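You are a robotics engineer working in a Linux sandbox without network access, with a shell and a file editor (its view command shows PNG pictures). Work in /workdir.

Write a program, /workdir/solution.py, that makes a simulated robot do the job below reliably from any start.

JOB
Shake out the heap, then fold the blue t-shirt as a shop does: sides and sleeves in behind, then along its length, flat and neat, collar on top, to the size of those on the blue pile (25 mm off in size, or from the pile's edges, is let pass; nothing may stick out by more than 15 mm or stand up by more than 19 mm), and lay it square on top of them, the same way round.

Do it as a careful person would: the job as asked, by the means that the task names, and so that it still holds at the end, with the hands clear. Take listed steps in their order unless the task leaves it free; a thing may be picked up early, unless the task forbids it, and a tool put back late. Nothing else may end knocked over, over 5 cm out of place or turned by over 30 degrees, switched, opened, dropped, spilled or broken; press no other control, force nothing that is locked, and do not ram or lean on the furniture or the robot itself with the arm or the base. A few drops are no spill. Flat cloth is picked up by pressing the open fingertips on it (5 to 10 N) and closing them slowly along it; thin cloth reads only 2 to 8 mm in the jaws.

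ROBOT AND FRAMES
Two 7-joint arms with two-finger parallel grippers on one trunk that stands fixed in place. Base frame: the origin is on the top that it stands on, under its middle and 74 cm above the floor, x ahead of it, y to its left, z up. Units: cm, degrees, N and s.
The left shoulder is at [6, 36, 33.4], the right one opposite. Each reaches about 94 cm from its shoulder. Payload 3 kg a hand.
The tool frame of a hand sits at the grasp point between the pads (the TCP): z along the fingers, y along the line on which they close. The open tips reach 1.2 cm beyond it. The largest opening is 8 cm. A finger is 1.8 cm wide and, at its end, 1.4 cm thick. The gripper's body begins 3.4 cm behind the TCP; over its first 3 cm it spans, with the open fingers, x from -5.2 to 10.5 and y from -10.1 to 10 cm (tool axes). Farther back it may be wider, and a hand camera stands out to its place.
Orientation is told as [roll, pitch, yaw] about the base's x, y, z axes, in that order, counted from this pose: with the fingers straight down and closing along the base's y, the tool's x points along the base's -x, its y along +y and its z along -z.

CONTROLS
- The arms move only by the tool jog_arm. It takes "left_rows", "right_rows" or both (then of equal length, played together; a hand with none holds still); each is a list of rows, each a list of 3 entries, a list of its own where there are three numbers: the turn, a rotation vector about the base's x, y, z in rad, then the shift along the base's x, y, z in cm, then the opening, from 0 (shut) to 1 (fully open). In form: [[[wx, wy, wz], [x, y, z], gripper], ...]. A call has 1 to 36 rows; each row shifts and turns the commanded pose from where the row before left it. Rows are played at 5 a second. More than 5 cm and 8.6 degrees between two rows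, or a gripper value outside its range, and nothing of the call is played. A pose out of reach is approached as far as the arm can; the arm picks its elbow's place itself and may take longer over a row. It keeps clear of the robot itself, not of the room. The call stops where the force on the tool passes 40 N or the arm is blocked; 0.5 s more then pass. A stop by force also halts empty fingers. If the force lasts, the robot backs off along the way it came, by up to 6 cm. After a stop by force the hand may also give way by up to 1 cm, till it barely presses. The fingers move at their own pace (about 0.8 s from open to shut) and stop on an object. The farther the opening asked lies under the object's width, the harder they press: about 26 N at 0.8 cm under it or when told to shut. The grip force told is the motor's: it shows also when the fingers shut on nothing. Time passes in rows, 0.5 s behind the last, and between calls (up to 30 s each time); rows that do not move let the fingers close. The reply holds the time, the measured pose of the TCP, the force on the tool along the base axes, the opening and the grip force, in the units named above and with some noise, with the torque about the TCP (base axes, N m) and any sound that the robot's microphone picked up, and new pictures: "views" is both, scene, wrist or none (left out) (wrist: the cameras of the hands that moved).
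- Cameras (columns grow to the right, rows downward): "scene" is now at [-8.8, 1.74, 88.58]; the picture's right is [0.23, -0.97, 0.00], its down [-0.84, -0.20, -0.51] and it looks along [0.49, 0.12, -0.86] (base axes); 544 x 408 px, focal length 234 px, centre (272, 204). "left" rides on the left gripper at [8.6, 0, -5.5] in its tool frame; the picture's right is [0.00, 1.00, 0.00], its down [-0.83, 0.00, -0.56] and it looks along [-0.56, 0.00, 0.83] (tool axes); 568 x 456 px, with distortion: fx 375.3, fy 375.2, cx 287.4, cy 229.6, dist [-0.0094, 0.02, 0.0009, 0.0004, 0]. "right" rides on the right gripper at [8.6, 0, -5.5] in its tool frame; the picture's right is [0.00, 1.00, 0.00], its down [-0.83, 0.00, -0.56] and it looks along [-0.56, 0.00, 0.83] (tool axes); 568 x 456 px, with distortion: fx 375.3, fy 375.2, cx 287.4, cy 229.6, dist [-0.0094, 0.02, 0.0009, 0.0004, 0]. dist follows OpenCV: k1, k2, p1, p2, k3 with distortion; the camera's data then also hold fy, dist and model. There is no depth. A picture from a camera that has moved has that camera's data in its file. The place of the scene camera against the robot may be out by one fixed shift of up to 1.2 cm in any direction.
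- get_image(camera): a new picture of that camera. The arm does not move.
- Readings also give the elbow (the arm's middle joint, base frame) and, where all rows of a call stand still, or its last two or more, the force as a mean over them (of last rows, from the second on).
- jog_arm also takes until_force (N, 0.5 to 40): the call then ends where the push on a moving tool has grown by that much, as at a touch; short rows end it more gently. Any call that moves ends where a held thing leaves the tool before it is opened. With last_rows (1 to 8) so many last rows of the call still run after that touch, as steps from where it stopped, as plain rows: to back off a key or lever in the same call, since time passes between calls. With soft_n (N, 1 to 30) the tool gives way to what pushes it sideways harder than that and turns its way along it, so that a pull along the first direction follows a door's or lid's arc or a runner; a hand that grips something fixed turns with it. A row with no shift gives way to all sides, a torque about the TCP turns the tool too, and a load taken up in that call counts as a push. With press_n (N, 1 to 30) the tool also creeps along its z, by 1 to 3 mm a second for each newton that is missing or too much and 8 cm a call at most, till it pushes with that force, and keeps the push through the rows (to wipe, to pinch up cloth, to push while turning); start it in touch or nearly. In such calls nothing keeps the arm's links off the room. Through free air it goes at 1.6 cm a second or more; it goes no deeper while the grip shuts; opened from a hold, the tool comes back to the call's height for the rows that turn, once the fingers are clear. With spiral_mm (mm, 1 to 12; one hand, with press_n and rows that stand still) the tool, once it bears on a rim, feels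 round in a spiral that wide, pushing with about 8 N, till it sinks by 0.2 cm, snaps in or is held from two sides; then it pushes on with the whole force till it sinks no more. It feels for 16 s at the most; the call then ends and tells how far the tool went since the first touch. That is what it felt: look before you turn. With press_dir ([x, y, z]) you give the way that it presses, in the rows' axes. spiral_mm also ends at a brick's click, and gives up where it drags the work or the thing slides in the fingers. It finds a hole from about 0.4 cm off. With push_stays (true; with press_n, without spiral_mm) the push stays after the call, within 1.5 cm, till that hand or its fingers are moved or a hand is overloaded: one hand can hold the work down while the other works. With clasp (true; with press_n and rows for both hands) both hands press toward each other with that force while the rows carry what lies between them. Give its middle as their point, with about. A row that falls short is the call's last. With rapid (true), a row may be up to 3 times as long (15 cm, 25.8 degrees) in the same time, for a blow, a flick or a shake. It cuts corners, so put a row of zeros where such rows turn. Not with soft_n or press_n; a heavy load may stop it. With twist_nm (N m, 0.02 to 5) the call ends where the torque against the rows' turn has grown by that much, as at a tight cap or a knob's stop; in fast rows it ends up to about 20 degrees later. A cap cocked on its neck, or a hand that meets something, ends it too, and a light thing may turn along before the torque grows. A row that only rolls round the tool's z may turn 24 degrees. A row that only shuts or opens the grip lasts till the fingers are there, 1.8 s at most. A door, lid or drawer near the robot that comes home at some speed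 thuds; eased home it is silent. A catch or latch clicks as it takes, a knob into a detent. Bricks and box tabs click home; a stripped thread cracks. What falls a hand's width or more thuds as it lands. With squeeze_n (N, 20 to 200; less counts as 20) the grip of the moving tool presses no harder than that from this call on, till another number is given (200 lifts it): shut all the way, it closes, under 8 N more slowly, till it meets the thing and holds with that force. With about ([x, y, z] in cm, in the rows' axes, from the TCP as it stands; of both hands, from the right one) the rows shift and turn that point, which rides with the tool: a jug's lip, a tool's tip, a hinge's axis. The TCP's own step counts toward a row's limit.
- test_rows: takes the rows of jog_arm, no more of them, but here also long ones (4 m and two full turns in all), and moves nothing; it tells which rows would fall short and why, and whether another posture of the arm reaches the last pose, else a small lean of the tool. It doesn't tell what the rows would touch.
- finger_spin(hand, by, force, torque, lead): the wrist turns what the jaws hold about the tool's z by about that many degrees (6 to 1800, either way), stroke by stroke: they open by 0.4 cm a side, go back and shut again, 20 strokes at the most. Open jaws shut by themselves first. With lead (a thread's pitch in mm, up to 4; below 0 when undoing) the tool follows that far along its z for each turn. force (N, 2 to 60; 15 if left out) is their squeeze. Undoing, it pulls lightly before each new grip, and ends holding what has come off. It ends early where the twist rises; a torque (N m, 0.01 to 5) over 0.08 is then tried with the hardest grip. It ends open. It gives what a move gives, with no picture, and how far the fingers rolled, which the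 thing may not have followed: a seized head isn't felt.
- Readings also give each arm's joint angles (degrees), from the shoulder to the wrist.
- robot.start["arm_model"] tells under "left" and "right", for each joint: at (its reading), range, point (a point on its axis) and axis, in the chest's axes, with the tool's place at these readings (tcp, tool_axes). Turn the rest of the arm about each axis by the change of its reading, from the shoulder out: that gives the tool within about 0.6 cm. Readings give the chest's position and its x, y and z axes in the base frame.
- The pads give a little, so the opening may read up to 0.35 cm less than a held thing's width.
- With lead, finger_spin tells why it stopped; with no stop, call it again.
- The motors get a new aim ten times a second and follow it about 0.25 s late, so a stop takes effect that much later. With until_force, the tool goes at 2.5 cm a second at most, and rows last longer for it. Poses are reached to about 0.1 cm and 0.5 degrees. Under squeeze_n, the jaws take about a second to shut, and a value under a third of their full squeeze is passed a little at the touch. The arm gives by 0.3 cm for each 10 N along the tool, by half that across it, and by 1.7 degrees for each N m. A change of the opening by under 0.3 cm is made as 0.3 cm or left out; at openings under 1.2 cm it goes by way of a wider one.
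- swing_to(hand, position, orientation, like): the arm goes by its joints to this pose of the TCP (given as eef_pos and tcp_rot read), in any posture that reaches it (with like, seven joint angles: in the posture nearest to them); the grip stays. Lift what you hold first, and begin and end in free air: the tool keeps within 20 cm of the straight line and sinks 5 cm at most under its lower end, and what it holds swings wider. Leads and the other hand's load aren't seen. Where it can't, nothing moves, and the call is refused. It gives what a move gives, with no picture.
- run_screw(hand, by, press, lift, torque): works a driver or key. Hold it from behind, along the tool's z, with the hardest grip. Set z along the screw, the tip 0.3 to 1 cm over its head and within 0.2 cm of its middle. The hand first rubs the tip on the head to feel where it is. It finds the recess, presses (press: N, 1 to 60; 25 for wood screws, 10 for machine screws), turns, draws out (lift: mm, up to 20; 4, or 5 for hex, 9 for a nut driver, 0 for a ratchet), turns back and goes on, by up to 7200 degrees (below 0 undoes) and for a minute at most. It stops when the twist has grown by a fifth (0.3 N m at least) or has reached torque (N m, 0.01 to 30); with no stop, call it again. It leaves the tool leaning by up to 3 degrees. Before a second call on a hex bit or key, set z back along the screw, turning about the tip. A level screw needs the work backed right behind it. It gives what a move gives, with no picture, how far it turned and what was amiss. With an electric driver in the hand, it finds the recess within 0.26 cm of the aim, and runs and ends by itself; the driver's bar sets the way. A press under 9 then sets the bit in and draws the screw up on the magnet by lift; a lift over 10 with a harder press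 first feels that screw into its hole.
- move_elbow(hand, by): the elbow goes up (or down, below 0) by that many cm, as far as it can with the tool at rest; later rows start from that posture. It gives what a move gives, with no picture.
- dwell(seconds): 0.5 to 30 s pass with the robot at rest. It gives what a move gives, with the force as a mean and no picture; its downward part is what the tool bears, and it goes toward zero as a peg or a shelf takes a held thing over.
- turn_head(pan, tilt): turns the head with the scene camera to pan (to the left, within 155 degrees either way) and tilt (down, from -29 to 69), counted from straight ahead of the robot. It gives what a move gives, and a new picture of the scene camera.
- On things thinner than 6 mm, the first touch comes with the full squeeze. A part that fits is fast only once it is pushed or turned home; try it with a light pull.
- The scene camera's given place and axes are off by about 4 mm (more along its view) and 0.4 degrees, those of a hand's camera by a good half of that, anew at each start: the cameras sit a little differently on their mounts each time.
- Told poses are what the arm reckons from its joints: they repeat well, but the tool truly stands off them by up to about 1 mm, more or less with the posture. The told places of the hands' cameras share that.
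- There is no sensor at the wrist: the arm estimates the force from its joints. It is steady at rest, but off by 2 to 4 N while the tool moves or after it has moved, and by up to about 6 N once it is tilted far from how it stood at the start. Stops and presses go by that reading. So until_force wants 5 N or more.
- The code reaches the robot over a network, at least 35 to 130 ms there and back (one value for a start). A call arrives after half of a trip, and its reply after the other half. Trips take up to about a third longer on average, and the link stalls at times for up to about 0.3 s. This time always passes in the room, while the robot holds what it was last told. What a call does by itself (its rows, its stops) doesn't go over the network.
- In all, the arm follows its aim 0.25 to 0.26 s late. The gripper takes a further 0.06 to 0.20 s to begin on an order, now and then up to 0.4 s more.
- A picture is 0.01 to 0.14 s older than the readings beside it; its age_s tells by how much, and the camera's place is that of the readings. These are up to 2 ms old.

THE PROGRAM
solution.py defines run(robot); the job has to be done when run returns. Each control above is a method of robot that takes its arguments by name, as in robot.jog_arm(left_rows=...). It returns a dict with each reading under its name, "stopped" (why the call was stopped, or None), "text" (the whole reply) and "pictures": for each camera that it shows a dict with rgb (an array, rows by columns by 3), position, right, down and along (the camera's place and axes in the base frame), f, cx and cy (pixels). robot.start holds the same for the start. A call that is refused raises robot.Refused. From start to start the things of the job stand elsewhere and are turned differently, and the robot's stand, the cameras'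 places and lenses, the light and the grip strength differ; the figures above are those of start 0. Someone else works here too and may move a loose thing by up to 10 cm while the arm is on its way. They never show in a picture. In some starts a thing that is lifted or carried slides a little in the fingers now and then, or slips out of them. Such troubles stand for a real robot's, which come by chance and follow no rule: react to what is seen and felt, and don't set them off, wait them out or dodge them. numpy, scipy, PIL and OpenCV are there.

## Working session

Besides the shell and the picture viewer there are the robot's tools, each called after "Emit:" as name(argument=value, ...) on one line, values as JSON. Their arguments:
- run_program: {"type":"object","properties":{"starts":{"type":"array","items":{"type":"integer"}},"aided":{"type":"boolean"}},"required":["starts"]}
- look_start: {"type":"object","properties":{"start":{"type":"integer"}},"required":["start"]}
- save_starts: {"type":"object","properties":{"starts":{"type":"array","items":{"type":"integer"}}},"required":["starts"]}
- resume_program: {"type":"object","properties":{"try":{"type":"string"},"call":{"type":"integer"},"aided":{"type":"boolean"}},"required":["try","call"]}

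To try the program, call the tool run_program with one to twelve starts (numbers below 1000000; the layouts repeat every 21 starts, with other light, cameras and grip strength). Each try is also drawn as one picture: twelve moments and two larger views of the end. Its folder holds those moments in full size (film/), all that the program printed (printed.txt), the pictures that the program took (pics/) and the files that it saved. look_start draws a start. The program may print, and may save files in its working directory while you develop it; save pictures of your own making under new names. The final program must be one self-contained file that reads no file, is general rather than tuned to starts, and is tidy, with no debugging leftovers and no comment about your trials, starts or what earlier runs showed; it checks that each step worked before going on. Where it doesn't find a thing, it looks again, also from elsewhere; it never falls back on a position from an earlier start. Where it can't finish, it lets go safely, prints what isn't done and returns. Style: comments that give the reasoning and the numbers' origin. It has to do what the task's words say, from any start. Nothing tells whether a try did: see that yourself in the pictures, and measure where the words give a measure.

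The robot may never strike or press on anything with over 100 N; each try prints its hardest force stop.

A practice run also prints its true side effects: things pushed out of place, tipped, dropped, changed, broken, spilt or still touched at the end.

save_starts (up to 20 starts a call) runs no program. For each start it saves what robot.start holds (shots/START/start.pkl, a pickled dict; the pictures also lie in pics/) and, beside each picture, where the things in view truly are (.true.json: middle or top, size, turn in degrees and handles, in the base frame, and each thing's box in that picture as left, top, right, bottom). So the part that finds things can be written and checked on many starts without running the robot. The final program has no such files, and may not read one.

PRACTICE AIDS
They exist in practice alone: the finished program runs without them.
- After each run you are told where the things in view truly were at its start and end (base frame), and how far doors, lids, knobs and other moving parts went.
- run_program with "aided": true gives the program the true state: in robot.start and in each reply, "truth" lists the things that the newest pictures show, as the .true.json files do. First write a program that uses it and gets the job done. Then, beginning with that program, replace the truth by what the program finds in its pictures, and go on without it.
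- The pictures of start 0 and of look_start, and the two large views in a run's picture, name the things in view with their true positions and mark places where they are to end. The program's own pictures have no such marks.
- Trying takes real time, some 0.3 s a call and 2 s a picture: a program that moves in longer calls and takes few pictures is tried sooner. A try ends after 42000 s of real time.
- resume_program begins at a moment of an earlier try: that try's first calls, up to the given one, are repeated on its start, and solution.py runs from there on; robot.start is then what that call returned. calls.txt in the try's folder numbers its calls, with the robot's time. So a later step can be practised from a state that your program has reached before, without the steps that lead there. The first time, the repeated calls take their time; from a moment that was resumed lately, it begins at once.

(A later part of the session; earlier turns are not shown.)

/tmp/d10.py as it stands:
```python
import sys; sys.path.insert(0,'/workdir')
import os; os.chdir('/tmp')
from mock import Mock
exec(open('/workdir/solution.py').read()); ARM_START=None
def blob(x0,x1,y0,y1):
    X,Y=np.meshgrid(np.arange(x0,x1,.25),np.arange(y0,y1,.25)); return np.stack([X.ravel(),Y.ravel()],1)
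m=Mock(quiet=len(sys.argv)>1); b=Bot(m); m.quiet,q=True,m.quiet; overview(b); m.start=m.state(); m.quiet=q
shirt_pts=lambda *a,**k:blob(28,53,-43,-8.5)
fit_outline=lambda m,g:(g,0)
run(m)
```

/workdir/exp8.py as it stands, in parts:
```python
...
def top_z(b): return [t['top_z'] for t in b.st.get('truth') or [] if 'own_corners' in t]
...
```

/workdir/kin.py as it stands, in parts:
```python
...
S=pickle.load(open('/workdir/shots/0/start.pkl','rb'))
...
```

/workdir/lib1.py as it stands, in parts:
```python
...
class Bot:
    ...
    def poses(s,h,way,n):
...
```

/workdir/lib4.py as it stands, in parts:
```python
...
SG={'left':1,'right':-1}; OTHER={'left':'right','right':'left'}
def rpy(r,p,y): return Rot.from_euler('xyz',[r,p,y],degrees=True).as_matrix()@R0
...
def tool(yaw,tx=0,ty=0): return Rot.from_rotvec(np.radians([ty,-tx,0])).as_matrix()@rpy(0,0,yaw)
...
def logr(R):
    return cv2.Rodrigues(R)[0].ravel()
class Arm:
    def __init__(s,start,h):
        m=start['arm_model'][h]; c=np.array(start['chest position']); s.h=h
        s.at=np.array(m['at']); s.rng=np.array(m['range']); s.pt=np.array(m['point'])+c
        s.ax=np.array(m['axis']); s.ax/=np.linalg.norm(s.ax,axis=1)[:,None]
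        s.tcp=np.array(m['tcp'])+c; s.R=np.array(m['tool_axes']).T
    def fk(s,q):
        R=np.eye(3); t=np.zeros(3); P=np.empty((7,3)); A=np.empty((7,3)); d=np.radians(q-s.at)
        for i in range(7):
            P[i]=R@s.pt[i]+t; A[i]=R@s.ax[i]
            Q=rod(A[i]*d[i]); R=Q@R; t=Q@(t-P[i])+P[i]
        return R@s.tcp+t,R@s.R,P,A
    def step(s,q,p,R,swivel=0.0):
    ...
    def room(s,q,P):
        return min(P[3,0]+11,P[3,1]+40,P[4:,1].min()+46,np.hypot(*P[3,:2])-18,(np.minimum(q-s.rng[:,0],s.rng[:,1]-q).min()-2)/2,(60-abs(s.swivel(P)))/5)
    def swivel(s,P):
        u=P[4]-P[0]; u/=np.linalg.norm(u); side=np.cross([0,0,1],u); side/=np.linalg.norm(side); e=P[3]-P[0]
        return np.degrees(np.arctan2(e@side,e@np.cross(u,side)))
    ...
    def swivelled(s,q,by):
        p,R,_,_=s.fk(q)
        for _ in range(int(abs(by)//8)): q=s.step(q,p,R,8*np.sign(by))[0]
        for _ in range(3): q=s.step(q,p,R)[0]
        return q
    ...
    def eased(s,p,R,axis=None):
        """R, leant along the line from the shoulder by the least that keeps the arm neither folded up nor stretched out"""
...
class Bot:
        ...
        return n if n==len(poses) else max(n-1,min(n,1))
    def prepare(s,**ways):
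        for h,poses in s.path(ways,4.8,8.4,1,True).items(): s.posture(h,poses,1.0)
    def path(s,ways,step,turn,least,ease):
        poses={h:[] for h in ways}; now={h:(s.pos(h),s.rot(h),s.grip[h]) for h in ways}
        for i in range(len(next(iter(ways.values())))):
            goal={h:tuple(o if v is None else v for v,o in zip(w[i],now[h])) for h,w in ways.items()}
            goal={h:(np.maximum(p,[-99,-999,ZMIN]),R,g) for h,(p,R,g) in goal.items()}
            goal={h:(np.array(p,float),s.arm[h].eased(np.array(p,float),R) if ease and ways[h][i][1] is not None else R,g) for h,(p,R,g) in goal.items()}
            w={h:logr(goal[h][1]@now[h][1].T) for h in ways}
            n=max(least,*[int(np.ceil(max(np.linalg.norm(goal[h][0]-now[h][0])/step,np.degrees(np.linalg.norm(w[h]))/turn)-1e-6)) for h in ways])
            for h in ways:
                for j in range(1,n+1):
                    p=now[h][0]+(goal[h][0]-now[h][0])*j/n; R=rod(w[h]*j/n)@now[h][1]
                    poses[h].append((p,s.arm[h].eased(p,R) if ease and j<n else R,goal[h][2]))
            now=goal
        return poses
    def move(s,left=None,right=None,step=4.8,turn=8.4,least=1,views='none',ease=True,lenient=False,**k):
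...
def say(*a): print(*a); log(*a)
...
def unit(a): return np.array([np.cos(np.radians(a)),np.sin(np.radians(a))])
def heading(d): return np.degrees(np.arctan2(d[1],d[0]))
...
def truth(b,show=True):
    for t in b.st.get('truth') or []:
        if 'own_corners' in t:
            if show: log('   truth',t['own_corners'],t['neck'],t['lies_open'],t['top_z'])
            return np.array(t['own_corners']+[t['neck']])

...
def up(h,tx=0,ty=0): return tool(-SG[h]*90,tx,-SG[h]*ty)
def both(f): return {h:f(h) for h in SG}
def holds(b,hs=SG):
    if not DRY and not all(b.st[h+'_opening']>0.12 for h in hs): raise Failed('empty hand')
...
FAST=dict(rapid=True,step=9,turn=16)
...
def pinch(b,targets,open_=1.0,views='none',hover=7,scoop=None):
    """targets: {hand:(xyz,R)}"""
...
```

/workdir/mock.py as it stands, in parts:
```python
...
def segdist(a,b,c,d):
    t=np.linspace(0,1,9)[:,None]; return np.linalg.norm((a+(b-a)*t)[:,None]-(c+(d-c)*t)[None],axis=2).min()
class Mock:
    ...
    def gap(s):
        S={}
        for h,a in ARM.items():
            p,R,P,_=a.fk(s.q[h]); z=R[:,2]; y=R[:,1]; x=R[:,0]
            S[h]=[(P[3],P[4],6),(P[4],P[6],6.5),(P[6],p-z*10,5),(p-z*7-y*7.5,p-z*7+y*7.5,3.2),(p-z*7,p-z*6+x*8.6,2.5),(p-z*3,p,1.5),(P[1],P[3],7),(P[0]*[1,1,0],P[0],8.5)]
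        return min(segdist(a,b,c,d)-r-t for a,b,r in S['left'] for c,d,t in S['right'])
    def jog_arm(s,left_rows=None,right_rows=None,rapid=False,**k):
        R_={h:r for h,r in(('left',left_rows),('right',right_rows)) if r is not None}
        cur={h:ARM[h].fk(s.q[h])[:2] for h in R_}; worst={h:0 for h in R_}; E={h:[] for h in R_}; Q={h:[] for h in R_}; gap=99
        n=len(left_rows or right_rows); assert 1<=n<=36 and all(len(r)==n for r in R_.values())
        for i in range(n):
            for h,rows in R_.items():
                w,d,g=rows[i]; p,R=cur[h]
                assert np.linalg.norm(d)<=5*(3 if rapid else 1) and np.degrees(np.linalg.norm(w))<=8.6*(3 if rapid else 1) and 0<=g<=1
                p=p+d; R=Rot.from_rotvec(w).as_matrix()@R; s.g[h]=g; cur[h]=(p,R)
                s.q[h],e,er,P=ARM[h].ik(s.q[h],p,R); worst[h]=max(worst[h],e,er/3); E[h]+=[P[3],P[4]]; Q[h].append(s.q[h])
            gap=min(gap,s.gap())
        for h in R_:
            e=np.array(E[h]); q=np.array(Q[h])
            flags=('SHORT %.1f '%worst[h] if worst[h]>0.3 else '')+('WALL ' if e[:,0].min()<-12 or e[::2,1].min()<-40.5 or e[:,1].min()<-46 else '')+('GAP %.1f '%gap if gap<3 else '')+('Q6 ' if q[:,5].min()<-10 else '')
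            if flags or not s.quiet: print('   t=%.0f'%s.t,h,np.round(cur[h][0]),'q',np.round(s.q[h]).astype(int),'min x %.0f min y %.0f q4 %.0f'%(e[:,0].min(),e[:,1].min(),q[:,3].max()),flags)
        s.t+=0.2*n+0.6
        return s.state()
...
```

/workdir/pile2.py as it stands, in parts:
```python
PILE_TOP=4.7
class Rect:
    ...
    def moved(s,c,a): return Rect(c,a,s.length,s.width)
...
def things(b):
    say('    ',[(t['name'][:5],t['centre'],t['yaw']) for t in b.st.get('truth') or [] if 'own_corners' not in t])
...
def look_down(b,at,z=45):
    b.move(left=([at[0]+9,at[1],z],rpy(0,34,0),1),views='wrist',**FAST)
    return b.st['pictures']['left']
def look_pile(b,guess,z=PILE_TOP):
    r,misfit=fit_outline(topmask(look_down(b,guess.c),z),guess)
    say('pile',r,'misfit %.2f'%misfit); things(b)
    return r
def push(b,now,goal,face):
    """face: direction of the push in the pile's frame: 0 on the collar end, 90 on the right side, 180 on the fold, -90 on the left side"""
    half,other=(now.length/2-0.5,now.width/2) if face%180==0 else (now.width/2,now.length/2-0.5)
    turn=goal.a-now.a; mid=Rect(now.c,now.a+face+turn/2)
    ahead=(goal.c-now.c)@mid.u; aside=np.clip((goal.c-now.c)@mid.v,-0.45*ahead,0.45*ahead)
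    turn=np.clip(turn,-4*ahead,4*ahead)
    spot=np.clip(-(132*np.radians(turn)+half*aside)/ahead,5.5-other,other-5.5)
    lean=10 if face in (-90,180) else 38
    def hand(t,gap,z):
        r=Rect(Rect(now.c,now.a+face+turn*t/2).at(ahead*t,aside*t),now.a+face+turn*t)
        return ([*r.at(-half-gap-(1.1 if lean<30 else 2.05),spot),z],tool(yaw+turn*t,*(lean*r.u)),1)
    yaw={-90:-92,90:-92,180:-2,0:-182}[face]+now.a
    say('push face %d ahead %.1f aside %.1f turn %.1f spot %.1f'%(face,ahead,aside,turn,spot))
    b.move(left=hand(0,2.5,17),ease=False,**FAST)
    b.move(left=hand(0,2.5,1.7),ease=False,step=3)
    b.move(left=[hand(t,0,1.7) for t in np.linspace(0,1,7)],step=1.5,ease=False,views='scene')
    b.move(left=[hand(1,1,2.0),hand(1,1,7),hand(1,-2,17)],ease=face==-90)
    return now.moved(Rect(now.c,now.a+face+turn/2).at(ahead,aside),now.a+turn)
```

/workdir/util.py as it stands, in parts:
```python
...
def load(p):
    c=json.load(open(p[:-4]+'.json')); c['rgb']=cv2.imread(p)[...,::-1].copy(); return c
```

```bash
cd /workdir && python3 - <<'E'
import re
s=open('pile2.py').read()
i=s.index('def push(')
s=s[:i]+'''def push(b,h,now,goal,face):
    """face: direction of the push in the pile's frame: 0 on the collar end, 90 on the right side, 180 on the fold, -90 on the left side"""
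    half,other=(now.length/2-0.5,now.width/2) if face%180==0 else (now.width/2,now.length/2-0.5)
    turn=goal.a-now.a; mid=Rect(now.c,now.a+face+turn/2)
    ahead=(goal.c-now.c)@mid.u; aside=np.clip((goal.c-now.c)@mid.v,-0.45*ahead,0.45*ahead)
    turn=np.clip(turn,-4*ahead,4*ahead)
    spot=np.clip(-(132*np.radians(turn)+half*aside)/ahead,5.5-other,other-5.5)
    def hand(t,gap,z):
        r=Rect(Rect(now.c,now.a+face+turn*t/2).at(ahead*t,aside*t),now.a+face+turn*t)
        return ([*r.at(-half-gap-2.05,spot),z],tool(r.a-182,*(38*r.u)),1)
    say('push face %d ahead %.1f aside %.1f turn %.1f spot %.1f'%(face,ahead,aside,turn,spot))
    way=[hand(t,0,1.7) for t in np.linspace(0,1,7)]; off=[hand(1,1.5,2.0),hand(1,3,8),hand(1,3,17)]
    b.move(**{h:hand(0,2.5,17)},ease=False,**FAST)
    b.prepare(False,**{h:[hand(0,2.5,1.7)]+way+off})
    b.move(**{h:hand(0,2.5,1.7)},ease=False,step=3)
    b.move(**{h:way},step=1.5,ease=False,views='scene')
    b.move(**{h:off},ease=False)
    return now.moved(Rect(now.c,now.a+face+turn/2).at(ahead,aside),now.a+turn)
'''
open('pile2.py','w').write(s)
s=open('lib4.py').read()
s=s.replace("def prepare(s,**ways):\n        for h,poses in s.path(ways,4.8,8.4,1,True)","def prepare(s,ease=True,**ways):\n        for h,poses in s.path(ways,4.8,8.4,1,ease)")
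open('lib4.py','w').write(s)
E
cat > res2.py <<'E'
def survey(b,c,z=38):
    for dy in (-7,7): look_down(b,(c[0],c[1]+dy),z)
    truth(b); return b.st['pictures']['left']
PARK=([50,-36,24],up('right',-10),1)
def pair(line,w,near):
    def at(h,s,z,lean=0,more=0,out=None):
        side=1 if h==near else -1
        o=(5 if h==near else 20 if h=='right' else 12) if out is None else out
        return ([*line.at(s,side*(w+more)/2),z],tool(line.a-90+180*(h!=near),*(-side*o*line.v+lean*line.u)),0)
    return at
def take_across(b,at,s,op,near,z=1.4):
    far=OTHER[near]; k=SG[far]; p=np.array(at(far,s,18)[0])
    b.move(**{near:(np.array(at(near,s,26)[0])+[5,-8*k,0],tool(0,-5),op),far:[([48,p[1]+24*k,30],tool(-k*70,-10),op),([p[0],p[1]+16*k,24],tool(-k*140,-10),op)]},**FAST) if 0 else None
    q=np.array(at(near,s,26)[0])+[5,-8*k,0]
    b.move(**{near:[(q+[0,-8*k,4],tool(0,-5),op),(q,tool(0,-5),op)],far:[([48,p[1]+24*k,30],tool(-k*70,-10),op),([p[0],p[1]+16*k,24],tool(-k*140,-10),op)]},**FAST)
    b.move(**{far:(p,at(far,s,18)[1],op)},**FAST)
    pinch(b,both(lambda h:at(h,s,z)[:2]),open_=op,views='wrist'); truth(b)
    say('pinch',b.st['left_opening'],b.st['right_opening'])
def drop(b,u,near,op=0.5):
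    P=both(b.pos); R=both(b.rot); u=np.r_[u,0]; far=OTHER[near]; k=SG[far]
    b.move(**both(lambda h:[(None,None,op),(None,None,op),(P[h]+u*1+[0,0,4],R[h],op),(P[h]+u*1+[0,0,12],R[h],op)]),ease=False)
    b.move(**{far:([52,P[far][1]+8*k,26],tool(-k*150,-10),1),near:([36,P[near][1]-14*k,28],tool(0,-5),1)},**FAST)
    b.move(left=([48,30,40],tool(-70,-10),1),right=PARK,**FAST)
def outline(b,c,z):
    P=shirt_pts(b,c,z); y0,y1=P[:,1].min(),P[:,1].max()
    X=lambda v:(float(P[np.abs(P[:,1]-v)<0.5][:,0].min()),float(P[np.abs(P[:,1]-v)<0.5][:,0].max()))
    say('outline y %.1f %.1f'%(y0,y1),'x',[X(v) for v in np.linspace(y0+5,y1-2,5)],'top',top_z(b))
    return y1,X(y1-3)
def park(b,yf,xs):
    at=pair(Rect((np.mean(xs),0),90),xs[1]-xs[0]-3.2,'left')
    take_across(b,at,yf,0.85,'left')
    L={'left':-1,'right':0}
    b.move(**both(lambda h:[at(h,yf,6,0,0.6),at(h,yf-22,24,30*L[h],1)]),views='scene'); truth(b); holds(b)
    b.move(**both(lambda h:[at(h,yf-10,7,-15,1),at(h,yf-4.5,2.8,-15,1)])); truth(b)
    drop(b,unit(90),'left')
VIA=(6,19,40)
def turn_in(b,home,goal):
    now=look_pile(b,push(b,'left',home,home.moved(goal.c+VIA[:2],VIA[2]),-90))
    return look_pile(b,push(b,'left',now,goal,180))
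def turn_out(b,now,home):
    b.move(left=([45,62,45],rpy(0,34,0),1),**FAST)
    now=push(b,'right',now,home.moved(now.c+[5,19],40),0); b.move(right=([48,-10,30],up('left',-10),1),**FAST); now=look_pile(b,now,6.5)
    b.move(left=([45,70,45],rpy(0,34,0),1),**FAST)
    now=push(b,'right',now,home,90); b.move(right=([48,-10,30],up('left',-10),1),**FAST); return look_pile(b,now,6.5)
def climb(b,y1,xs,r,H=17,op=0.65):
    w=xs[1]-xs[0]-3.2; at=pair(Rect((np.mean(xs),0),90),w,'right'); s=y1+0.4-op*4
    take_across(b,at,s,op,'right',1.6)
    on=pair(r,w,'right'); end=r.length/2-3
    b.move(**both(lambda h:[at(h,s+1,6,0,0.6),on(h,-20,H,0,1)]),views='scene'); truth(b); holds(b)
    b.move(**both(lambda h:on(h,-8,H,0,1)),step=3,views='scene'); truth(b)
    b.move(**both(lambda h:on(h,4,H,5,1)),step=3,views='scene'); truth(b)
    b.move(**both(lambda h:on(h,end,PILE_TOP+3,15,1)),step=3,views='both'); truth(b); holds(b)
    drop(b,r.u,'right')
def run(robot):
    b=Bot(robot); home=b.pile=Rect(*HOME,35.3,27.6)
    try:
        park(b,-7.7,(28.0,52.5))
        y1,xs=outline(b,look_down(b,(40,-12)),2.0); truth(b)
        b.pile=r=turn_in(b,home,home.moved((38.5,17),87))
        climb(b,y1,xs,r)
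        b.pile=None; outline(b,survey(b,r.c,43),7.0); things(b)
        turn_out(b,r,home)
        outline(b,survey(b,home.c,43),7.0); things(b)
    except Failed as e: say('FAILED',e)
HOME=((35.1,51.9),1.7)
E
cat lib4.py armstart.py exp8.py pile2.py res2.py > solution.py && python3 /tmp/d10.py | cut -c1-170
```

```text
   t=3 left [35.  0. 26.] q [ 30  -9  20 139   9  53  44] min x 1 min y 6 q4 146 
   t=3 right [ 51. -24.  24.] q [  18   -2   -4  134    3   58 -127] min x 7 min y -37 q4 137 
   t=5 right [51. -8. 18.] q [  25   18    5  116    9   64 -156] min x 16 min y -32 q4 129 
   t=6 left [30. -8.  8.] q [ 41  19  19 138 -27  23  83] min x 10 min y 1 q4 142 
   t=6 right [51. -8.  9.] q [  25   28    5  117    9   53 -157] min x 23 min y -27 q4 117 
   t=8 left [30. -8.  1.] q [ 47  30  11 134 -37  16  92] min x 19 min y 1 q4 137 
   t=8 right [51. -8.  2.] q [  25   37    5  115   10   46 -158] min x 27 min y -25 q4 117 
   t=9 left [30. -8.  1.] q [ 47  30  11 134 -37  16  92] min x 21 min y 1 q4 134 
   t=9 right [51. -8.  2.] q [  25   37    5  115   10   46 -158] min x 29 min y -25 q4 115 
pinch 0.4 0.4
   t=10 left [ 29. -30.  24.] q [ 40  25  30 115 -18  15  81] min x 18 min y -12 q4 137 
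   t=10 right [ 51. -30.  24.] q [  12    3   -5  127    3   70 -175] min x 16 min y -35 q4 127 
   t=12 left [ 29. -12.   3.] q [ 53  32   5 135 -34  -2  91] min x 19 min y -10 q4 135 
   t=12 right [ 51. -12.   3.] q [  27   36    2  113   -6   56 -147] min x 18 min y -34 q4 128 
   t=14 left [ 29. -11.  15.] q [ 26  13  34 142 -19  12  77] min x 16 min y 2 q4 142 
   t=14 right [ 51. -11.  15.] q [  27   23    3  113   -4   69 -148] min x 24 min y -27 q4 114 
   t=15 left [36.  2. 28.] q [  3 -14  43 137  16  58  36] min x 4 min y 4 q4 144 
   t=15 right [ 52. -20.  26.] q [  21    0   -3  128    3   61 -134] min x 14 min y -34 q4 128 
   t=16 left [48. 30. 40.] q [  0 -18   7 126   3  82 -65] min x 1 min y 12 q4 139 
   t=16 right [ 50. -36.  24.] q [ 10  -6 -10 138  -1  58 -89] min x 11 min y -37 q4 138 
   t=18 left [ 49. -12.  45.] q [20 24 28 73 14 93 42] min x 7 min y -1 q4 119 
outline y -43.0 -8.8 x [(28.0, 52.75), (28.0, 52.75), (28.0, 52.75), (28.0, 52.75), (28.0, 52.75)] top []
push face -90 ahead 18.2 aside 3.1 turn 38.3 spot -7.2
   t=20 left [27. 70. 17.] q [-39  11 -26 131  21  76  11] min x -1 min y 7 q4 154 
   t=22 left [27. 70.  2.] q [-42  33 -21 128  32  62   0] min x 15 min y 48 q4 131 
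   t=24 left [29. 44.  2.] q [-31  14  -1 168 100  38  -5] min x 18 min y 44 q4 168 
   t=29 left [28. 45.  2.] q [-33  13  -3 168  96  39  -4] min x 19 min y 45 q4 168 
   t=29 left [27. 45.  5.] q [-33   4  -4 172  87  38   5] min x 14 min y 42 q4 172 
FAILED no room for the arm
```

```bash
cd /workdir && cat > /tmp/r2.py <<'E'
import numpy as np
def unit(a): return np.array([np.cos(np.radians(a)),np.sin(np.radians(a))])
def plan(c,a,g,ga,face):
    half,other=(17.1,13.75) if face%180==0 else (13.75,17.1)
    turn=ga-a; u=unit(a+face+turn/2); v=unit(a+face+turn/2+90)
    ahead=(g-c)@u; aside=(g-c)@v; spot=-(132*np.radians(turn)+half*aside)/ahead
    D=99;clear=99;over=0
    for t in np.linspace(0,1,7):
        m=a+face+turn*t/2; p=c+unit(m)*ahead*t+unit(m+90)*aside*t; d=a+face+turn*t
        h=p+unit(d)*(-half-2.05)+unit(d+90)*spot
        z=np.r_[unit(d)*np.sin(np.radians(38)),-np.cos(np.radians(38))]
        w=np.r_[h,1.7]-21*z-[6,36,33.4]; ax=w@z; rad=np.sqrt(w@w-ax*ax)
        D=min(D,np.hypot(ax,rad-8.8))
        q=np.array([6,36])-p; e=np.maximum(np.abs([q@unit(a+turn*t),q@unit(a+turn*t+90)])-[17.6,13.75],0); clear=min(clear,np.hypot(*e)-9)
        over=max(over,p[0]+17.6*abs(unit(a+turn*t)[0])+13.75*abs(unit(a+turn*t)[1])-57.5)
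    return np.round([ahead,aside/ahead,spot,D,clear,over],2)
H=[(35.1,60,1),(35.1,48.5,-1),(32.4,62.6,-12),(35.1,51.9,1.7),(33.2,56.5,-6),(32,59.5,14.5)]
for via,goal in [((44.5,36,40),(38.5,17,87)),((44,36,25),(36,17,80)),((44,38,20),(35,17,80)),((45,40,25),(37,17,80)),((45,42,25),(37,17,85)),((44,42,20),(36,17,85)),((43,42,15),(35,17,80))]:
    print(via,goal,plan(np.array(via[:2]),via[2],np.array(goal[:2]),goal[2],180))
    for h in H: print('    ',h,plan(np.array(h[:2]),h[2],np.array(via[:2]),via[2],-90))
E
python3 /tmp/r2.py
```

```text
(44.5, 36, 40) (38.5, 17, 87) [19.68  0.16 -8.2  24.2   6.87  9.32]
     (35.1, 60, 1) [ 2.577e+01  2.000e-02 -3.700e+00  2.200e+01  5.340e+00  9.320e+00]
     (35.1, 48.5, -1) [ 14.92   0.31 -10.65  16.74   2.28   9.32]
     (32.4, 62.6, -12) [28.74  0.18 -6.71 19.62  2.48  9.32]
     (35.1, 51.9, 1.7) [18.2   0.17 -7.21 19.24  3.03  9.32]
     (33.2, 56.5, -6) [22.91  0.21 -7.51 19.01  1.93  9.32]
     (32, 59.5, 14.5) [ 2.662e+01  1.000e-02 -2.390e+00  2.307e+01  4.680e+00  9.320e+00]
(44, 36, 25) (36, 17, 80) [ 19.94   0.26 -10.83  23.75   4.29   8.26]
     (35.1, 60, 1) [25.39  0.13 -3.95 27.6   5.28  8.26]
     (35.1, 48.5, -1) [ 14.08   0.43 -10.22  22.56   2.28   8.26]
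     (32.4, 62.6, -12) [27.74  0.31 -7.29 24.86  2.25  8.26]
     (35.1, 51.9, 1.7) [17.53  0.28 -6.98 25.12  3.03  8.26]
     (33.2, 56.5, -6) [22.    0.33 -7.79 24.47  1.9   8.26]
     (32, 59.5, 14.5) [26.17  0.13 -2.69 28.67  4.68  8.26]
(44, 38, 20) (35, 17, 80) [ 21.87   0.3  -11.48  22.56   2.33   7.74]
     (35.1, 60, 1) [23.25  0.2  -4.69 30.51  5.47  7.74]
     (35.1, 48.5, -1) [ 11.82   0.6  -12.28  24.69   2.28   7.74]
     (32.4, 62.6, -12) [25.35  0.39 -8.25 27.69  2.67  7.74]
     (35.1, 51.9, 1.7) [15.33  0.4  -8.25 27.7   3.03  7.74]
     (33.2, 56.5, -6) [19.68  0.43 -8.96 27.15  2.1   7.74]
     (32, 59.5, 14.5) [24.09  0.21 -3.43 31.53  4.68  7.74]
(45, 40, 25) (37, 17, 80) [ 23.12   0.33 -11.14  24.3    3.65   9.26]
     (35.1, 60, 1) [21.71  0.24 -5.81 29.39  5.76  9.26]
     (35.1, 48.5, -1) [ 10.37   0.76 -16.27  21.44   2.28   9.26]
     (32.4, 62.6, -12) [23.88  0.42 -9.3  26.59  3.23  9.26]
     (35.1, 51.9, 1.7) [ 13.86   0.5  -10.7   25.5    3.03   9.26]
     (33.2, 56.5, -6) [ 18.22   0.49 -10.65  25.54   2.39   9.26]
     (32, 59.5, 14.5) [22.75  0.25 -4.48 30.48  4.68  9.26]
(45, 42, 25) (37, 17, 85) [ 25.07   0.31 -10.83  22.09   3.04   9.26]
     (35.1, 60, 1) [19.77  0.28 -6.69 30.13  5.93  9.26]
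     (35.1, 48.5, -1) [  8.42   0.99 -20.73  20.13   2.28   9.26]
     (32.4, 62.6, -12) [ 21.89   0.47 -10.29  27.31   3.61   9.26]
     (35.1, 51.9, 1.7) [ 11.92   0.62 -12.98  25.3    3.03   9.26]
     (33.2, 56.5, -6) [ 16.25   0.57 -12.22  25.86   2.57   9.26]
     (32, 59.5, 14.5) [20.86  0.3  -5.33 31.23  4.68  9.26]
(44, 42, 20) (36, 17, 85) [ 24.7    0.36 -12.2   20.43   1.39   7.74]
     (35.1, 60, 1) [19.32  0.28 -6.16 32.25  5.8   7.74]
     (35.1, 48.5, -1) [  7.88   0.98 -19.59  23.09   2.28   7.74]
     (32.4, 62.6, -12) [21.36  0.47 -9.98 29.39  3.45  7.74]
     (35.1, 51.9, 1.7) [ 11.4    0.6  -12.    27.95   3.03   7.74]
     (33.2, 56.5, -6) [ 15.71   0.57 -11.65  28.19   2.47   7.74]
     (32, 59.5, 14.5) [20.27  0.31 -4.88 33.25  4.68  7.74]
(43, 42, 15) (35, 17, 80) [ 23.84   0.46 -14.17  20.89   0.12   6.06]
     (35.1, 60, 1) [18.92  0.28 -5.57 34.34  5.68  6.06]
     (35.1, 48.5, -1) [  7.41   0.95 -18.04  26.22   2.28   6.06]
     (32.4, 62.6, -12) [20.87  0.48 -9.61 31.47  3.34  6.06]
     (35.1, 51.9, 1.7) [ 10.94   0.58 -10.82  30.65   3.03   6.06]
     (33.2, 56.5, -6) [ 15.22   0.57 -10.97  30.54   2.37   6.06]
     (32, 59.5, 14.5) [19.72  0.31 -4.37 35.23  4.68  6.06]
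```

```bash
cd /workdir && python3 - <<'E'
s=open('res2.py').read()
i=s.index('VIA=('); j=s.index('def climb')
s=s[:i]+'''def turn_in(b,home):
    now=look_pile(b,push(b,'left',home,home.moved((43,14),5),-90))
    return look_pile(b,push(b,'left',now,now.moved(now.c+[-5.5,10.8],86),90))
def turn_out(b,now,home):
    AWAY=([45,70,45],rpy(0,34,0),1); BACK=([48,-10,30],up('left',-10),1)
    b.move(left=AWAY,right=([48,-20,28],up('left',-10),1),**FAST)
    now=push(b,'right',now,home.moved((41,38),47),0); b.move(right=BACK,**FAST); now=look_pile(b,now,6.5)
    b.move(left=AWAY,**FAST)
    now=push(b,'right',now,home,90); b.move(right=BACK,**FAST); return look_pile(b,now,6.5)
'''+s[j:]
s=s.replace("turn_in(b,home,home.moved((38.5,17),87))","turn_in(b,home)")
s='\n'.join(l for l in s.split('\n') if 'if 0 else None' not in l)
open('res2.py','w').write(s)
s=open('pile2.py').read()
s=s.replace("turn=np.clip(turn,-4*ahead,4*ahead)","turn=np.clip(turn,-8*ahead,8*ahead)")
open('pile2.py','w').write(s)
s=open('/tmp/d10.py').read()
if 'HOME' not in s: s=s.replace("run(m)","if len(sys.argv)>2: HOME=eval(sys.argv[2])\nrun(m)")
open('/tmp/d10.py','w').write(s)
E
cat lib4.py armstart.py exp8.py pile2.py res2.py > solution.py && python3 /tmp/d10.py | cut -c1-170 | tail -n +19
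```

```text
   t=16 left [48. 30. 40.] q [  0 -18   7 126   3  82 -65] min x 1 min y 12 q4 139 
   t=16 right [ 50. -36.  24.] q [ 10  -6 -10 138  -1  58 -89] min x 11 min y -37 q4 138 
   t=18 left [ 49. -12.  45.] q [20 24 28 73 14 93 42] min x 7 min y -1 q4 119 
outline y -43.0 -8.8 x [(28.0, 52.75), (28.0, 52.75), (28.0, 52.75), (28.0, 52.75), (28.0, 52.75)] top []
push face -90 ahead 38.3 aside 5.7 turn 3.3 spot -2.2
   t=20 left [32. 70. 17.] q [-37  14 -23 126  24  77  15] min x 2 min y 7 q4 149 
   t=22 left [32. 70.  2.] q [-40  35 -19 123  34  63   4] min x 17 min y 49 q4 126 
   t=24 left [39. 30.  2.] q [-13  20  14 154  85  33  10] min x 22 min y 35 q4 155 
   t=31 left [39. 33. 17.] q [-17 -15   9 164  57  50  40] min x 6 min y 35 q4 164 
   t=33 left [52. 14. 45.] q [  0  14  24  83   9 115  26] min x 6 min y 18 q4 155 
pile Rect(43.0 14.0 a=5.0 35.3x27.6) misfit 0.00
     []
push face 90 ahead 11.5 aside -3.8 turn 81.0 spot -11.6
   t=34 left [56. -3. 17.] q [ 24  50  32  74 -43  99 -26] min x 24 min y -10 q4 81 
   t=36 left [56. -3.  2.] q [ 27  64  28  70 -47  89 -22] min x 31 min y -10 q4 74 
   t=38 left [54. 35.  2.] q [-18  43  21 107 -16  71   7] min x 33 min y -8 q4 107 
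   t=45 left [57. 35. 17.] q [-20  31  24 102 -11  89   4] min x 28 min y 36 q4 104 
   t=47 left [46. 25. 45.] q [-21  -3  31 103   8 114  11] min x 12 min y 27 q4 108 
pile Rect(37.5 24.8 a=86.0 35.3x27.6) misfit 0.00
     []
   t=48 left [51.  5. 24.] q [  -6   13   41  118   -4   60 -103] min x 10 min y 10 q4 127 
   t=48 right [ 35. -19.  26.] q [ 11 -33  20 159  15  57  18] min x -8 min y -37 q4 159 
   t=51 left [ 51. -11.  18.] q [   9   41   43   94  -20   65 -123] min x 24 min y -4 q4 112 
   t=52 left [ 51. -11.   9.] q [  12   49   39   94  -25   56 -122] min x 31 min y -4 q4 95 
   t=52 right [ 30. -11.   9.] q [ 10   2  36 163   3  19  43] min x -1 min y -34 q4 163 
   t=53 left [ 51. -11.   2.] q [  14   56   35   92  -28   51 -122] min x 33 min y -3 q4 94 
   t=53 right [ 30. -11.   2.] q [ 25  19  12 160 -30   4  67] min x 17 min y -29 q4 163 
   t=54 left [ 51. -11.   2.] q [  14   56   35   92  -28   51 -122] min x 34 min y -3 q4 92 
   t=54 right [ 30. -11.   2.] q [ 25  19  12 160 -30   4  67] min x 21 min y -27 q4 160 
pinch 0.4 0.4
   t=55 left [47.  4. 17.] q [ -15   22   52  124  -14   53 -138] min x 24 min y -3 q4 124 
   t=55 right [25.  6. 17.] q [ 39   0  28 146  -9  32  78] min x 9 min y -29 q4 162 
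   t=57 left [48. 16. 17.] q [ -30   11   55  135   -6   50 -155] min x 19 min y 12 q4 135 
   t=57 right [26. 18. 17.] q [ 44  18  27 123 -20  41  89] min x 11 min y -27 q4 142 
   t=59 left [49. 28. 17.] q [ -39    4   50  140   -9   51 -166] min x 16 min y 22 q4 140 GAP 2.1 
   t=59 right [27. 30. 17.] q [ 51  35  25  99 -25  46  93] min x 16 min y -20 q4 118 GAP 2.1 
   t=60 left [50. 39.  8.] q [ -36   20   35  138  -41   44 -151] min x 17 min y 30 q4 140 GAP 0.8 
   t=60 right [27. 40.  8.] q [ 60  58  20  74 -30  36  95] min x 19 min y -13 q4 95 GAP 0.8 
   t=62 left [50. 40. 20.] q [ -43   -1   43  139  -19   54 -171] min x 14 min y 36 q4 140 GAP 1.5 
   t=62 right [27. 41. 20.] q [ 58  49  24  72 -26  47  92] min x 18 min y -10 q4 74 GAP 1.5 
   t=63 left [52. 47. 26.] q [ -49   -3   37  131    0   61 -163] min x 13 min y 36 q4 137 
   t=63 right [36. 26. 28.] q [ 38  33  32  84 -13  69  71] min x 20 min y -18 q4 84 
   t=65 left [48. 30. 40.] q [-49 -28  48 125  19  86 -80] min x 4 min y 24 q4 132 
   t=65 right [ 50. -36.  24.] q [-10  -6  10 138   1  58 -91] min x 8 min y -36 q4 140 
   swing left [  8 -18   0 126   1  82 -63]
   t=68 left [46. 18. 43.] q [  8   0  11 102  11 110  19] min x 6 min y 21 q4 121 
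   t=70 left [47. 32. 43.] q [  1  -5   4 108   3 111   4] min x 12 min y 27 q4 108 
outline y -43.0 -8.8 x [(28.0, 52.75), (28.0, 52.75), (28.0, 52.75), (28.0, 52.75), (28.0, 52.75)] top []
     []
   t=71 left [46. 54. 44.] q [-10  -1  -8 102 -11 111 -20] min x 11 min y 35 q4 108 
   t=71 right [ 49. -27.  26.] q [   1   -8   10  137    4   61 -186] min x 9 min y -35 q4 138 
   swing right [  46  -10  -33  137   -4   61 -180]
   t=74 left [46. 57. 44.] q [-12   1 -10 100 -13 111 -23] min x 14 min y 39 q4 100 
   t=74 right [ 49. -25.  27.] q [  48  -10  -34  137   -3   62 -193] min x 10 min y -38 q4 137 
   t=75 left [45. 60. 44.] q [-13   3 -12  97 -14 111 -27] min x 15 min y 40 q4 97 
   t=75 right [ 48. -24.  27.] q [  50  -10  -34  136   -3   62 -207] min x 10 min y -38 q4 136 
FAILED no room for the arm
```

```bash
cd /workdir && python3 - <<'E'
s=open('lib4.py').read()
old=s[s.index("            w={h:logr(goal[h][1]@now[h][1].T) for h in ways}"):s.index("            now=goal")]
new='''            A=both(lambda h:split(now[h][1]) if h in ways else None); w={}
            for h in ways:
                w[h]=split(goal[h][1])-A[h]; w[h][2]=(w[h][2]+180)%360-180
                if abs(w[h][2])>90: w[h][2]=s.arm[h].unwound(goal[h][0],A[h][2]+w[h][2])-s.arm[h].unwound(now[h][0],A[h][2])
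            n=max(least,*[int(np.ceil(max(np.linalg.norm(goal[h][0]-now[h][0])/step,1.04*np.linalg.norm(w[h])/turn)-1e-6)) for h in ways])
            for h in ways:
                for j in range(1,n+1):
                    p=now[h][0]+(goal[h][0]-now[h][0])*j/n; tx,ty,yaw=A[h]+w[h]*j/n; R=tool(yaw,tx,ty)
                    poses[h].append((p,s.arm[h].eased(p,R) if ease and j<n else R,goal[h][2]))
'''
s=s.replace(old,new)
s=s.replace("class Arm:","""def split(R):
    z=R[:,2]; t=z[:2]/(np.linalg.norm(z[:2])+1e-9)*np.degrees(np.arccos(np.clip(-z[2],-1,1)))
    x=(tool(0,*t).T@R)[:,0]
    return np.r_[t,-heading(x)]
class Arm:""")
s=s.replace("    def swivel(s,P):","""    def unwound(s,p,yaw):
        out=heading(p-s.pt[1])
        return out+SG[s.h]*((SG[s.h]*(yaw-out)+225)%360-225)
    def swivel(s,P):""")
open('lib4.py','w').write(s)
s=open('mock.py').read()
s=s.replace("return min(segdist(a,b,c,d)-r-t for a,b,r in S['left'] for c,d,t in S['right'])","return min((segdist(a,b,c,d)-r-t,i,j) for i,(a,b,r) in enumerate(S['left']) for j,(c,d,t) in enumerate(S['right']))")
s=s.replace("gap=99\n","gap=(99,0,0)\n").replace("'GAP %.1f '%gap if gap<3","'GAP %.1f %d %d '%gap if gap[0]<3")
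open('mock.py','w').write(s)
E
cat > /tmp/t1.py <<'E'
import os; os.chdir('/tmp')
exec(open('/workdir/lib4.py').read())
for a in [(30,10,-20),(-170,0,0),(100,-50,33),(0,0,0)]: print(a,split(tool(*a)).round(2))
E
python3 /tmp/t1.py; cat lib4.py armstart.py exp8.py pile2.py res2.py > solution.py && python3 /tmp/d10.py | cut -c1-170 | tail -n +36
```

```text
(30, 10, -20) [ 10. -20.  30.]
(-170, 0, 0) [   0.    0. -170.]
(100, -50, 33) [-50.  33. 100.]
(0, 0, 0) [ 0.  0. -0.]
   t=47 left [46. 25. 45.] q [-19  -3  30 103   8 114  11] min x 12 min y 27 q4 108 
pile Rect(37.5 24.8 a=86.0 35.3x27.6) misfit 0.00
     []
   t=48 left [51.  5. 24.] q [  -5   13   40  118   -3   60 -104] min x 10 min y 10 q4 127 
   t=48 right [ 35. -19.  26.] q [ 10 -33  20 159  15  57  18] min x -8 min y -37 q4 159 
   t=51 left [ 51. -11.  18.] q [   9   40   42   94  -19   64 -124] min x 24 min y -4 q4 112 
   t=52 left [ 51. -11.   9.] q [  12   48   38   94  -24   56 -123] min x 31 min y -4 q4 95 
   t=52 right [ 30. -11.   9.] q [ 10   2  37 163   3  19  43] min x -1 min y -34 q4 163 
   t=54 left [ 51. -11.   2.] q [  15   56   34   92  -27   51 -122] min x 33 min y -4 q4 94 
   t=54 right [ 30. -11.   2.] q [ 25  19  12 160 -30   4  67] min x 17 min y -29 q4 163 
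   t=55 left [ 51. -11.   2.] q [  15   56   34   92  -27   51 -122] min x 34 min y -4 q4 92 
   t=55 right [ 30. -11.   2.] q [ 25  19  12 160 -30   4  67] min x 21 min y -27 q4 160 
pinch 0.4 0.4
   t=56 left [47.  4. 17.] q [ -14   22   51  124  -13   53 -139] min x 23 min y -3 q4 124 
   t=56 right [25.  6. 17.] q [ 38   0  28 146  -9  32  78] min x 9 min y -29 q4 162 
   t=57 left [48. 16. 17.] q [ -28   11   52  135   -5   50 -156] min x 19 min y 12 q4 135 
   t=57 right [26. 18. 17.] q [ 44  18  27 123 -20  41  89] min x 11 min y -27 q4 142 
   t=59 left [49. 28. 17.] q [ -36    4   48  140   -8   51 -166] min x 16 min y 22 q4 140 GAP 2.1 7 4 
   t=59 right [27. 30. 17.] q [ 51  35  25  99 -25  46  93] min x 16 min y -20 q4 118 GAP 2.1 7 4 
   t=61 left [50. 39.  8.] q [ -35   20   33  139  -41   44 -152] min x 17 min y 30 q4 140 GAP 0.8 7 4 
   t=61 right [27. 40.  8.] q [ 60  58  20  74 -30  36  95] min x 19 min y -13 q4 95 GAP 0.8 7 4 
   t=62 left [50. 40. 20.] q [ -41   -1   41  139  -19   54 -171] min x 14 min y 36 q4 140 GAP 1.5 7 4 
   t=62 right [27. 41. 20.] q [ 58  49  24  72 -27  47  92] min x 18 min y -10 q4 74 GAP 1.5 7 4 
   t=64 left [52. 47. 26.] q [ -47   -3   34  131    0   61 -163] min x 13 min y 36 q4 138 
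   t=64 right [36. 26. 28.] q [ 38  33  32  84 -13  69  71] min x 20 min y -18 q4 84 
   t=65 left [48. 30. 40.] q [-46 -27  46 125  18  85 -79] min x 4 min y 25 q4 132 
   t=65 right [ 50. -36.  24.] q [-10  -6  10 138   1  58 -91] min x 8 min y -36 q4 140 
   swing left [  8 -18   0 126   1  82 -63]
   t=69 left [46. 18. 43.] q [  8   0  11 102  11 110  19] min x 6 min y 21 q4 121 
   t=70 left [47. 32. 43.] q [  1  -5   3 108   3 111   4] min x 12 min y 27 q4 108 
outline y -43.0 -8.8 x [(28.0, 52.75), (28.0, 52.75), (28.0, 52.75), (28.0, 52.75), (28.0, 52.75)] top []
     []
   t=71 left [45. 70. 45.] q [-18  11 -16  87 -17 110 -37] min x 11 min y 35 q4 108 
   t=71 right [ 48. -20.  28.] q [-13  -9  32 134   9  64 103] min x 9 min y -35 q4 138 
push face 0 ahead 13.5 aside 2.1 turn -39.0 spot 4.0
   t=74 right [32.  3. 17.] q [ 17   2  43 147 103  15  57] min x 5 min y -31 q4 153 
   t=76 right [32.  3.  2.] q [ 29  31  25 134 140  16   5] min x 14 min y -28 q4 145 
   t=78 right [30.  9.  2.] q [ 41  33  19 127 158  14   0] min x 22 min y -21 q4 132 
   t=79 right [29. 10.  2.] q [ 45  33  16 125 163  14  -2] min x 21 min y -17 q4 125 
FAILED no room for the arm
```

```bash
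cd /workdir && tail -12 /tmp/log.txt | cut -c1-220; cat > /tmp/r3.py <<'E'
import sys; sys.path.insert(0,'/workdir')
import os,pickle; os.chdir('/tmp')
exec(open('/workdir/lib4.py').read())
st=pickle.load(open('/workdir/shots/0/start.pkl','rb'))
a=Arm(st,'right')
for p,hd in (((32,3,17),86),((32,3,2),86),((30,12,2),70),((25,27,2),47)):
  for lean in (25,38):
    p=np.array(p,float); R=tool(hd-182,*(lean*unit(hd)))
    q=np.array([50,20,0,130,0,0,130.])
    for _ in range(60): q,P,e=a.step(q,p,R)
    print(p,lean,round(e,2))
    for by in (-48,-32,-16,0,16,32,48):
        k=a.swivelled(q,by); P=a.fk(k)[2]; print('   ',by,np.round(k).astype(int),round(a.swivel(P)),round(a.room(k,P),1),np.round(P[3]),np.round(P[4]))
E
python3 /tmp/r3.py
```

```text
push face 0 ahead 13.5 aside 2.1 turn -39.0 spot 4.0
38 jog_arm t=75.7 real=0 L [45.0, 70.0, 45.0] [0, 34, 0] 8.0 F [0.0, 0.0, 0.0] E [18, 43, 63] R [31.9, 3.4, 17.0] [-2, 38, -96] 8.0 F [0.0, 0.0, 0.0] E [11, -29, 65] 
   q right [17, 2, 43, 147, 103, 15, 57]
   posture right 6 -> 6.21 of 16  [ 17   2  43 147 103  15  57] [ 17   2  43 147 103  15  57]
39 jog_arm t=77.5 real=0 L [45.0, 70.0, 45.0] [0, 34, 0] 8.0 F [0.0, 0.0, 0.0] E [18, 43, 63] R [32.0, 3.5, 1.7] [-2, 38, -96] 8.0 F [0.0, 0.0, 0.0] E [24, -22, 57] 
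   q right [29, 31, 25, 134, 140, 16, 5]
   posture right 5 -> 5.22 of 20  [ 29  31  25 134 140  16   5] [ 29  31  25 134 140  16   5]
40 jog_arm t=79.1 real=0 L [45.0, 70.0, 45.0] [0, 34, 0] 8.0 F [0.0, 0.0, 0.0] E [18, 43, 63] R [30.0, 8.9, 1.7] [-2, 38, -103] 8.0 F [0.0, 0.0, 0.0] E [22, -18, 56] 
   posture right 0 -> 0.30 of 15  [ 41  33  19 127 158  14   0] [ 41  33  19 127 158  14   0]
41 jog_arm t=79.9 real=0 L [45.0, 70.0, 45.0] [0, 34, 0] 8.0 F [0.0, 0.0, 0.0] E [18, 43, 63] R [29.3, 10.0, 1.7] [-2, 38, -105] 8.0 F [0.0, 0.0, 0.0] E [21, -17, 55] 
   posture right 0 -> 0.30 of 14  [ 45  33  16 125 163  14  -2] [ 45  33  16 125 163  14  -2]
FAILED no room for the arm
[32.  3. 17.] 25 0.0
    -48 [ 79   0 -18 151  60  12  99] 0 8.9 [ 10. -29.  65.] [23. -6. 35.]
    -32 [ 68   0  -7 151  60  12  99] 0 8.9 [ 10. -29.  65.] [23. -6. 35.]
    -16 [ 57   0   4 151  60  12  99] 0 8.8 [ 10. -29.  65.] [23. -6. 35.]
    0 [ 45   0  15 151  60  12  99] 0 8.8 [ 10. -29.  65.] [23. -6. 35.]
    16 [ 34   0  27 151  60  12  99] 0 8.8 [ 10. -29.  65.] [23. -6. 35.]
    32 [ 23   0  38 151  60  12 100] 0 8.7 [ 10. -29.  65.] [23. -6. 35.]
    48 [ 11   0  49 151  60  12 100] 0 8.7 [ 10. -29.  65.] [23. -6. 35.]
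[32.  3. 17.] 38 0.0
    -48 [ 65   1  -6 148 102  16  58] 0 11.5 [ 10. -29.  65.] [24. -5. 36.]
    -32 [ 54   1   6 148 102  16  58] 0 11.4 [ 10. -29.  65.] [24. -5. 36.]
    -16 [ 43   1  17 148 102  16  58] 0 11.4 [ 11. -29.  65.] [24. -5. 36.]
    0 [ 31   1  28 148 102  16  57] 0 11.3 [ 11. -29.  65.] [24. -5. 36.]
    16 [ 20   1  40 148 102  16  57] -1 11.3 [ 11. -29.  65.] [24. -5. 36.]
    32 [  9   1  51 148 102  16  57] -1 11.2 [ 11. -29.  65.] [24. -5. 36.]
    48 [ -3   2  62 148 102  15  57] -1 11.1 [ 11. -29.  65.] [24. -5. 36.]
[32.  3.  2.] 25 0.0
    -48 [ 14  38  39 149  17 -20 119] -25 -1.0 [ 29. -25.  54.] [23. -9. 19.]
    -32 [ 14  38  39 149  17 -20 119] -25 -1.0 [ 29. -25.  54.] [23. -9. 19.]
    -16 [ 13  38  39 149  18 -20 119] -25 -1.0 [ 29. -25.  54.] [23. -9. 19.]
    0 [ 13  38  40 149  19 -20 119] -26 -1.0 [ 29. -25.  54.] [23. -9. 19.]
    16 [ 10  40  45 148  30 -21 109] -30 4.2 [ 30. -26.  54.] [23. -7. 20.]
    32 [  7  43  49 146  40 -22  98] -34 4.3 [ 30. -27.  53.] [23. -6. 20.]
    48 [  4  46  54 144  50 -25  87] -38 3.2 [ 32. -27.  52.] [23. -4. 21.]
[32.  3.  2.] 38 0.1
    -48 [  0  51  44 151  -1 -33 119] -39 -1.0 [ 34. -30.  49.] [ 23. -13.  16.]
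    -32 [  0  51  44 151   0 -33 119] -39 -1.0 [ 34. -30.  49.] [ 23. -13.  16.]
    -16 [ -1  51  44 151   0 -33 119] -39 -1.0 [ 34. -31.  49.] [ 23. -12.  16.]
    0 [ -1  51  45 151   2 -33 119] -40 -1.0 [ 34. -31.  49.] [ 23. -12.  16.]
    16 [ -5  55  51 151  11 -33 108] -46 -1.0 [ 35. -32.  47.] [ 23. -11.  17.]
    32 [ -9  59  55 150  19 -33  98] -53 -1.0 [ 36. -34.  45.] [ 22. -10.  18.]
    48 [-12  64  60 149  27 -33  88] -59 -1.0 [ 37. -35.  43.] [22. -9. 19.]
[30. 12.  2.] 25 0.0
    -48 [ 37  41  34 134  49 -23 119] -23 -1.0 [ 24. -17.  53.] [18.  3. 19.]
    -32 [ 37  41  34 134  49 -23 119] -23 -1.0 [ 24. -17.  53.] [18.  3. 19.]
    -16 [ 37  41  34 134  49 -23 119] -23 -1.0 [ 24. -17.  53.] [18.  3. 19.]
    0 [ 36  42  35 133  50 -23 119] -24 -1.0 [ 24. -17.  53.] [18.  3. 19.]
    16 [ 31  45  41 131  58 -27 109] -29 2.2 [ 26. -17.  51.] [18.  5. 20.]
    32 [ 26  50  48 129  63 -31  99] -36 -0.1 [ 28. -18.  50.] [18.  6. 20.]
    48 [ 22  54  53 127  65 -33  93] -42 -1.0 [ 30. -19.  48.] [19.  7. 21.]
[30. 12.  2.] 38 7.5
    -48 [ 18  56  48 138  27 -33 119] -43 -1.0 [ 32. -21.  46.] [17. -1. 16.]
    -32 [ 18  56  48 138  27 -33 119] -43 -1.0 [ 32. -21.  46.] [17. -1. 16.]
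    -16 [ 18  56  49 138  28 -33 119] -44 -1.0 [ 32. -21.  46.] [17. -1. 16.]
    0 [ 17  57  49 138  29 -33 119] -44 -1.0 [ 32. -21.  46.] [17. -1. 16.]
    16 [ 14  61  54 137  36 -33 109] -51 -1.0 [ 34. -22.  44.] [17.  1. 17.]
    32 [ 11  66  58 136  41 -33 100] -57 -1.0 [ 35. -23.  42.] [17.  2. 18.]
    48 [  8  70  62 134  45 -33  93] -62 -1.0 [ 36. -24.  41.] [17.  2. 19.]
[25. 27.  2.] 25 0.64
    -48 [ 83  60  -5  71 162 -29  51] 4 -6.3 [11. -5. 42.] [18. 29. 23.]
    -32 [ 80  60   2  72 150 -30  59] -1 -5.5 [11. -5. 42.] [17. 29. 23.]
    -16 [ 76  60   9  73 139 -31  66] -8 -4.5 [12. -5. 42.] [16. 29. 22.]
    0 [ 72  60  16  75 128 -33  74] -14 -3.2 [14. -6. 42.] [15. 28. 22.]
    16 [ 67  61  23  77 118 -33  79] -21 -1.8 [15. -6. 42.] [14. 28. 22.]
    32 [ 64  62  29  78 111 -33  83] -26 -1.0 [16. -6. 42.] [13. 27. 21.]
    48 [ 61  63  34  80 105 -33  86] -30 -1.0 [17. -6. 41.] [13. 27. 21.]
[25. 27.  2.] 38 5.3
    -48 [ 78  55  11  99  78 -24 119] -10 -5.8 [11. -6. 45.] [ 8. 19. 15.]
    -32 [ 75  55  15  99  76 -27 119] -13 -4.6 [12. -6. 45.] [ 8. 19. 15.]
    -16 [ 71  56  20  98  75 -29 119] -17 -3.2 [13. -6. 44.] [ 8. 20. 15.]
    0 [ 66  58  26  97  74 -33 119] -23 -1.5 [15. -6. 44.] [ 8. 20. 16.]
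    16 [ 62  60  32  97  72 -33 116] -28 -1.0 [17. -7. 43.] [ 8. 20. 16.]
    32 [ 59  62  36  96  71 -33 114] -32 -1.0 [18. -7. 42.] [ 8. 21. 16.]
    48 [ 56  63  39  96  70 -33 112] -36 -1.0 [19. -7. 42.] [ 8. 21. 16.]
```

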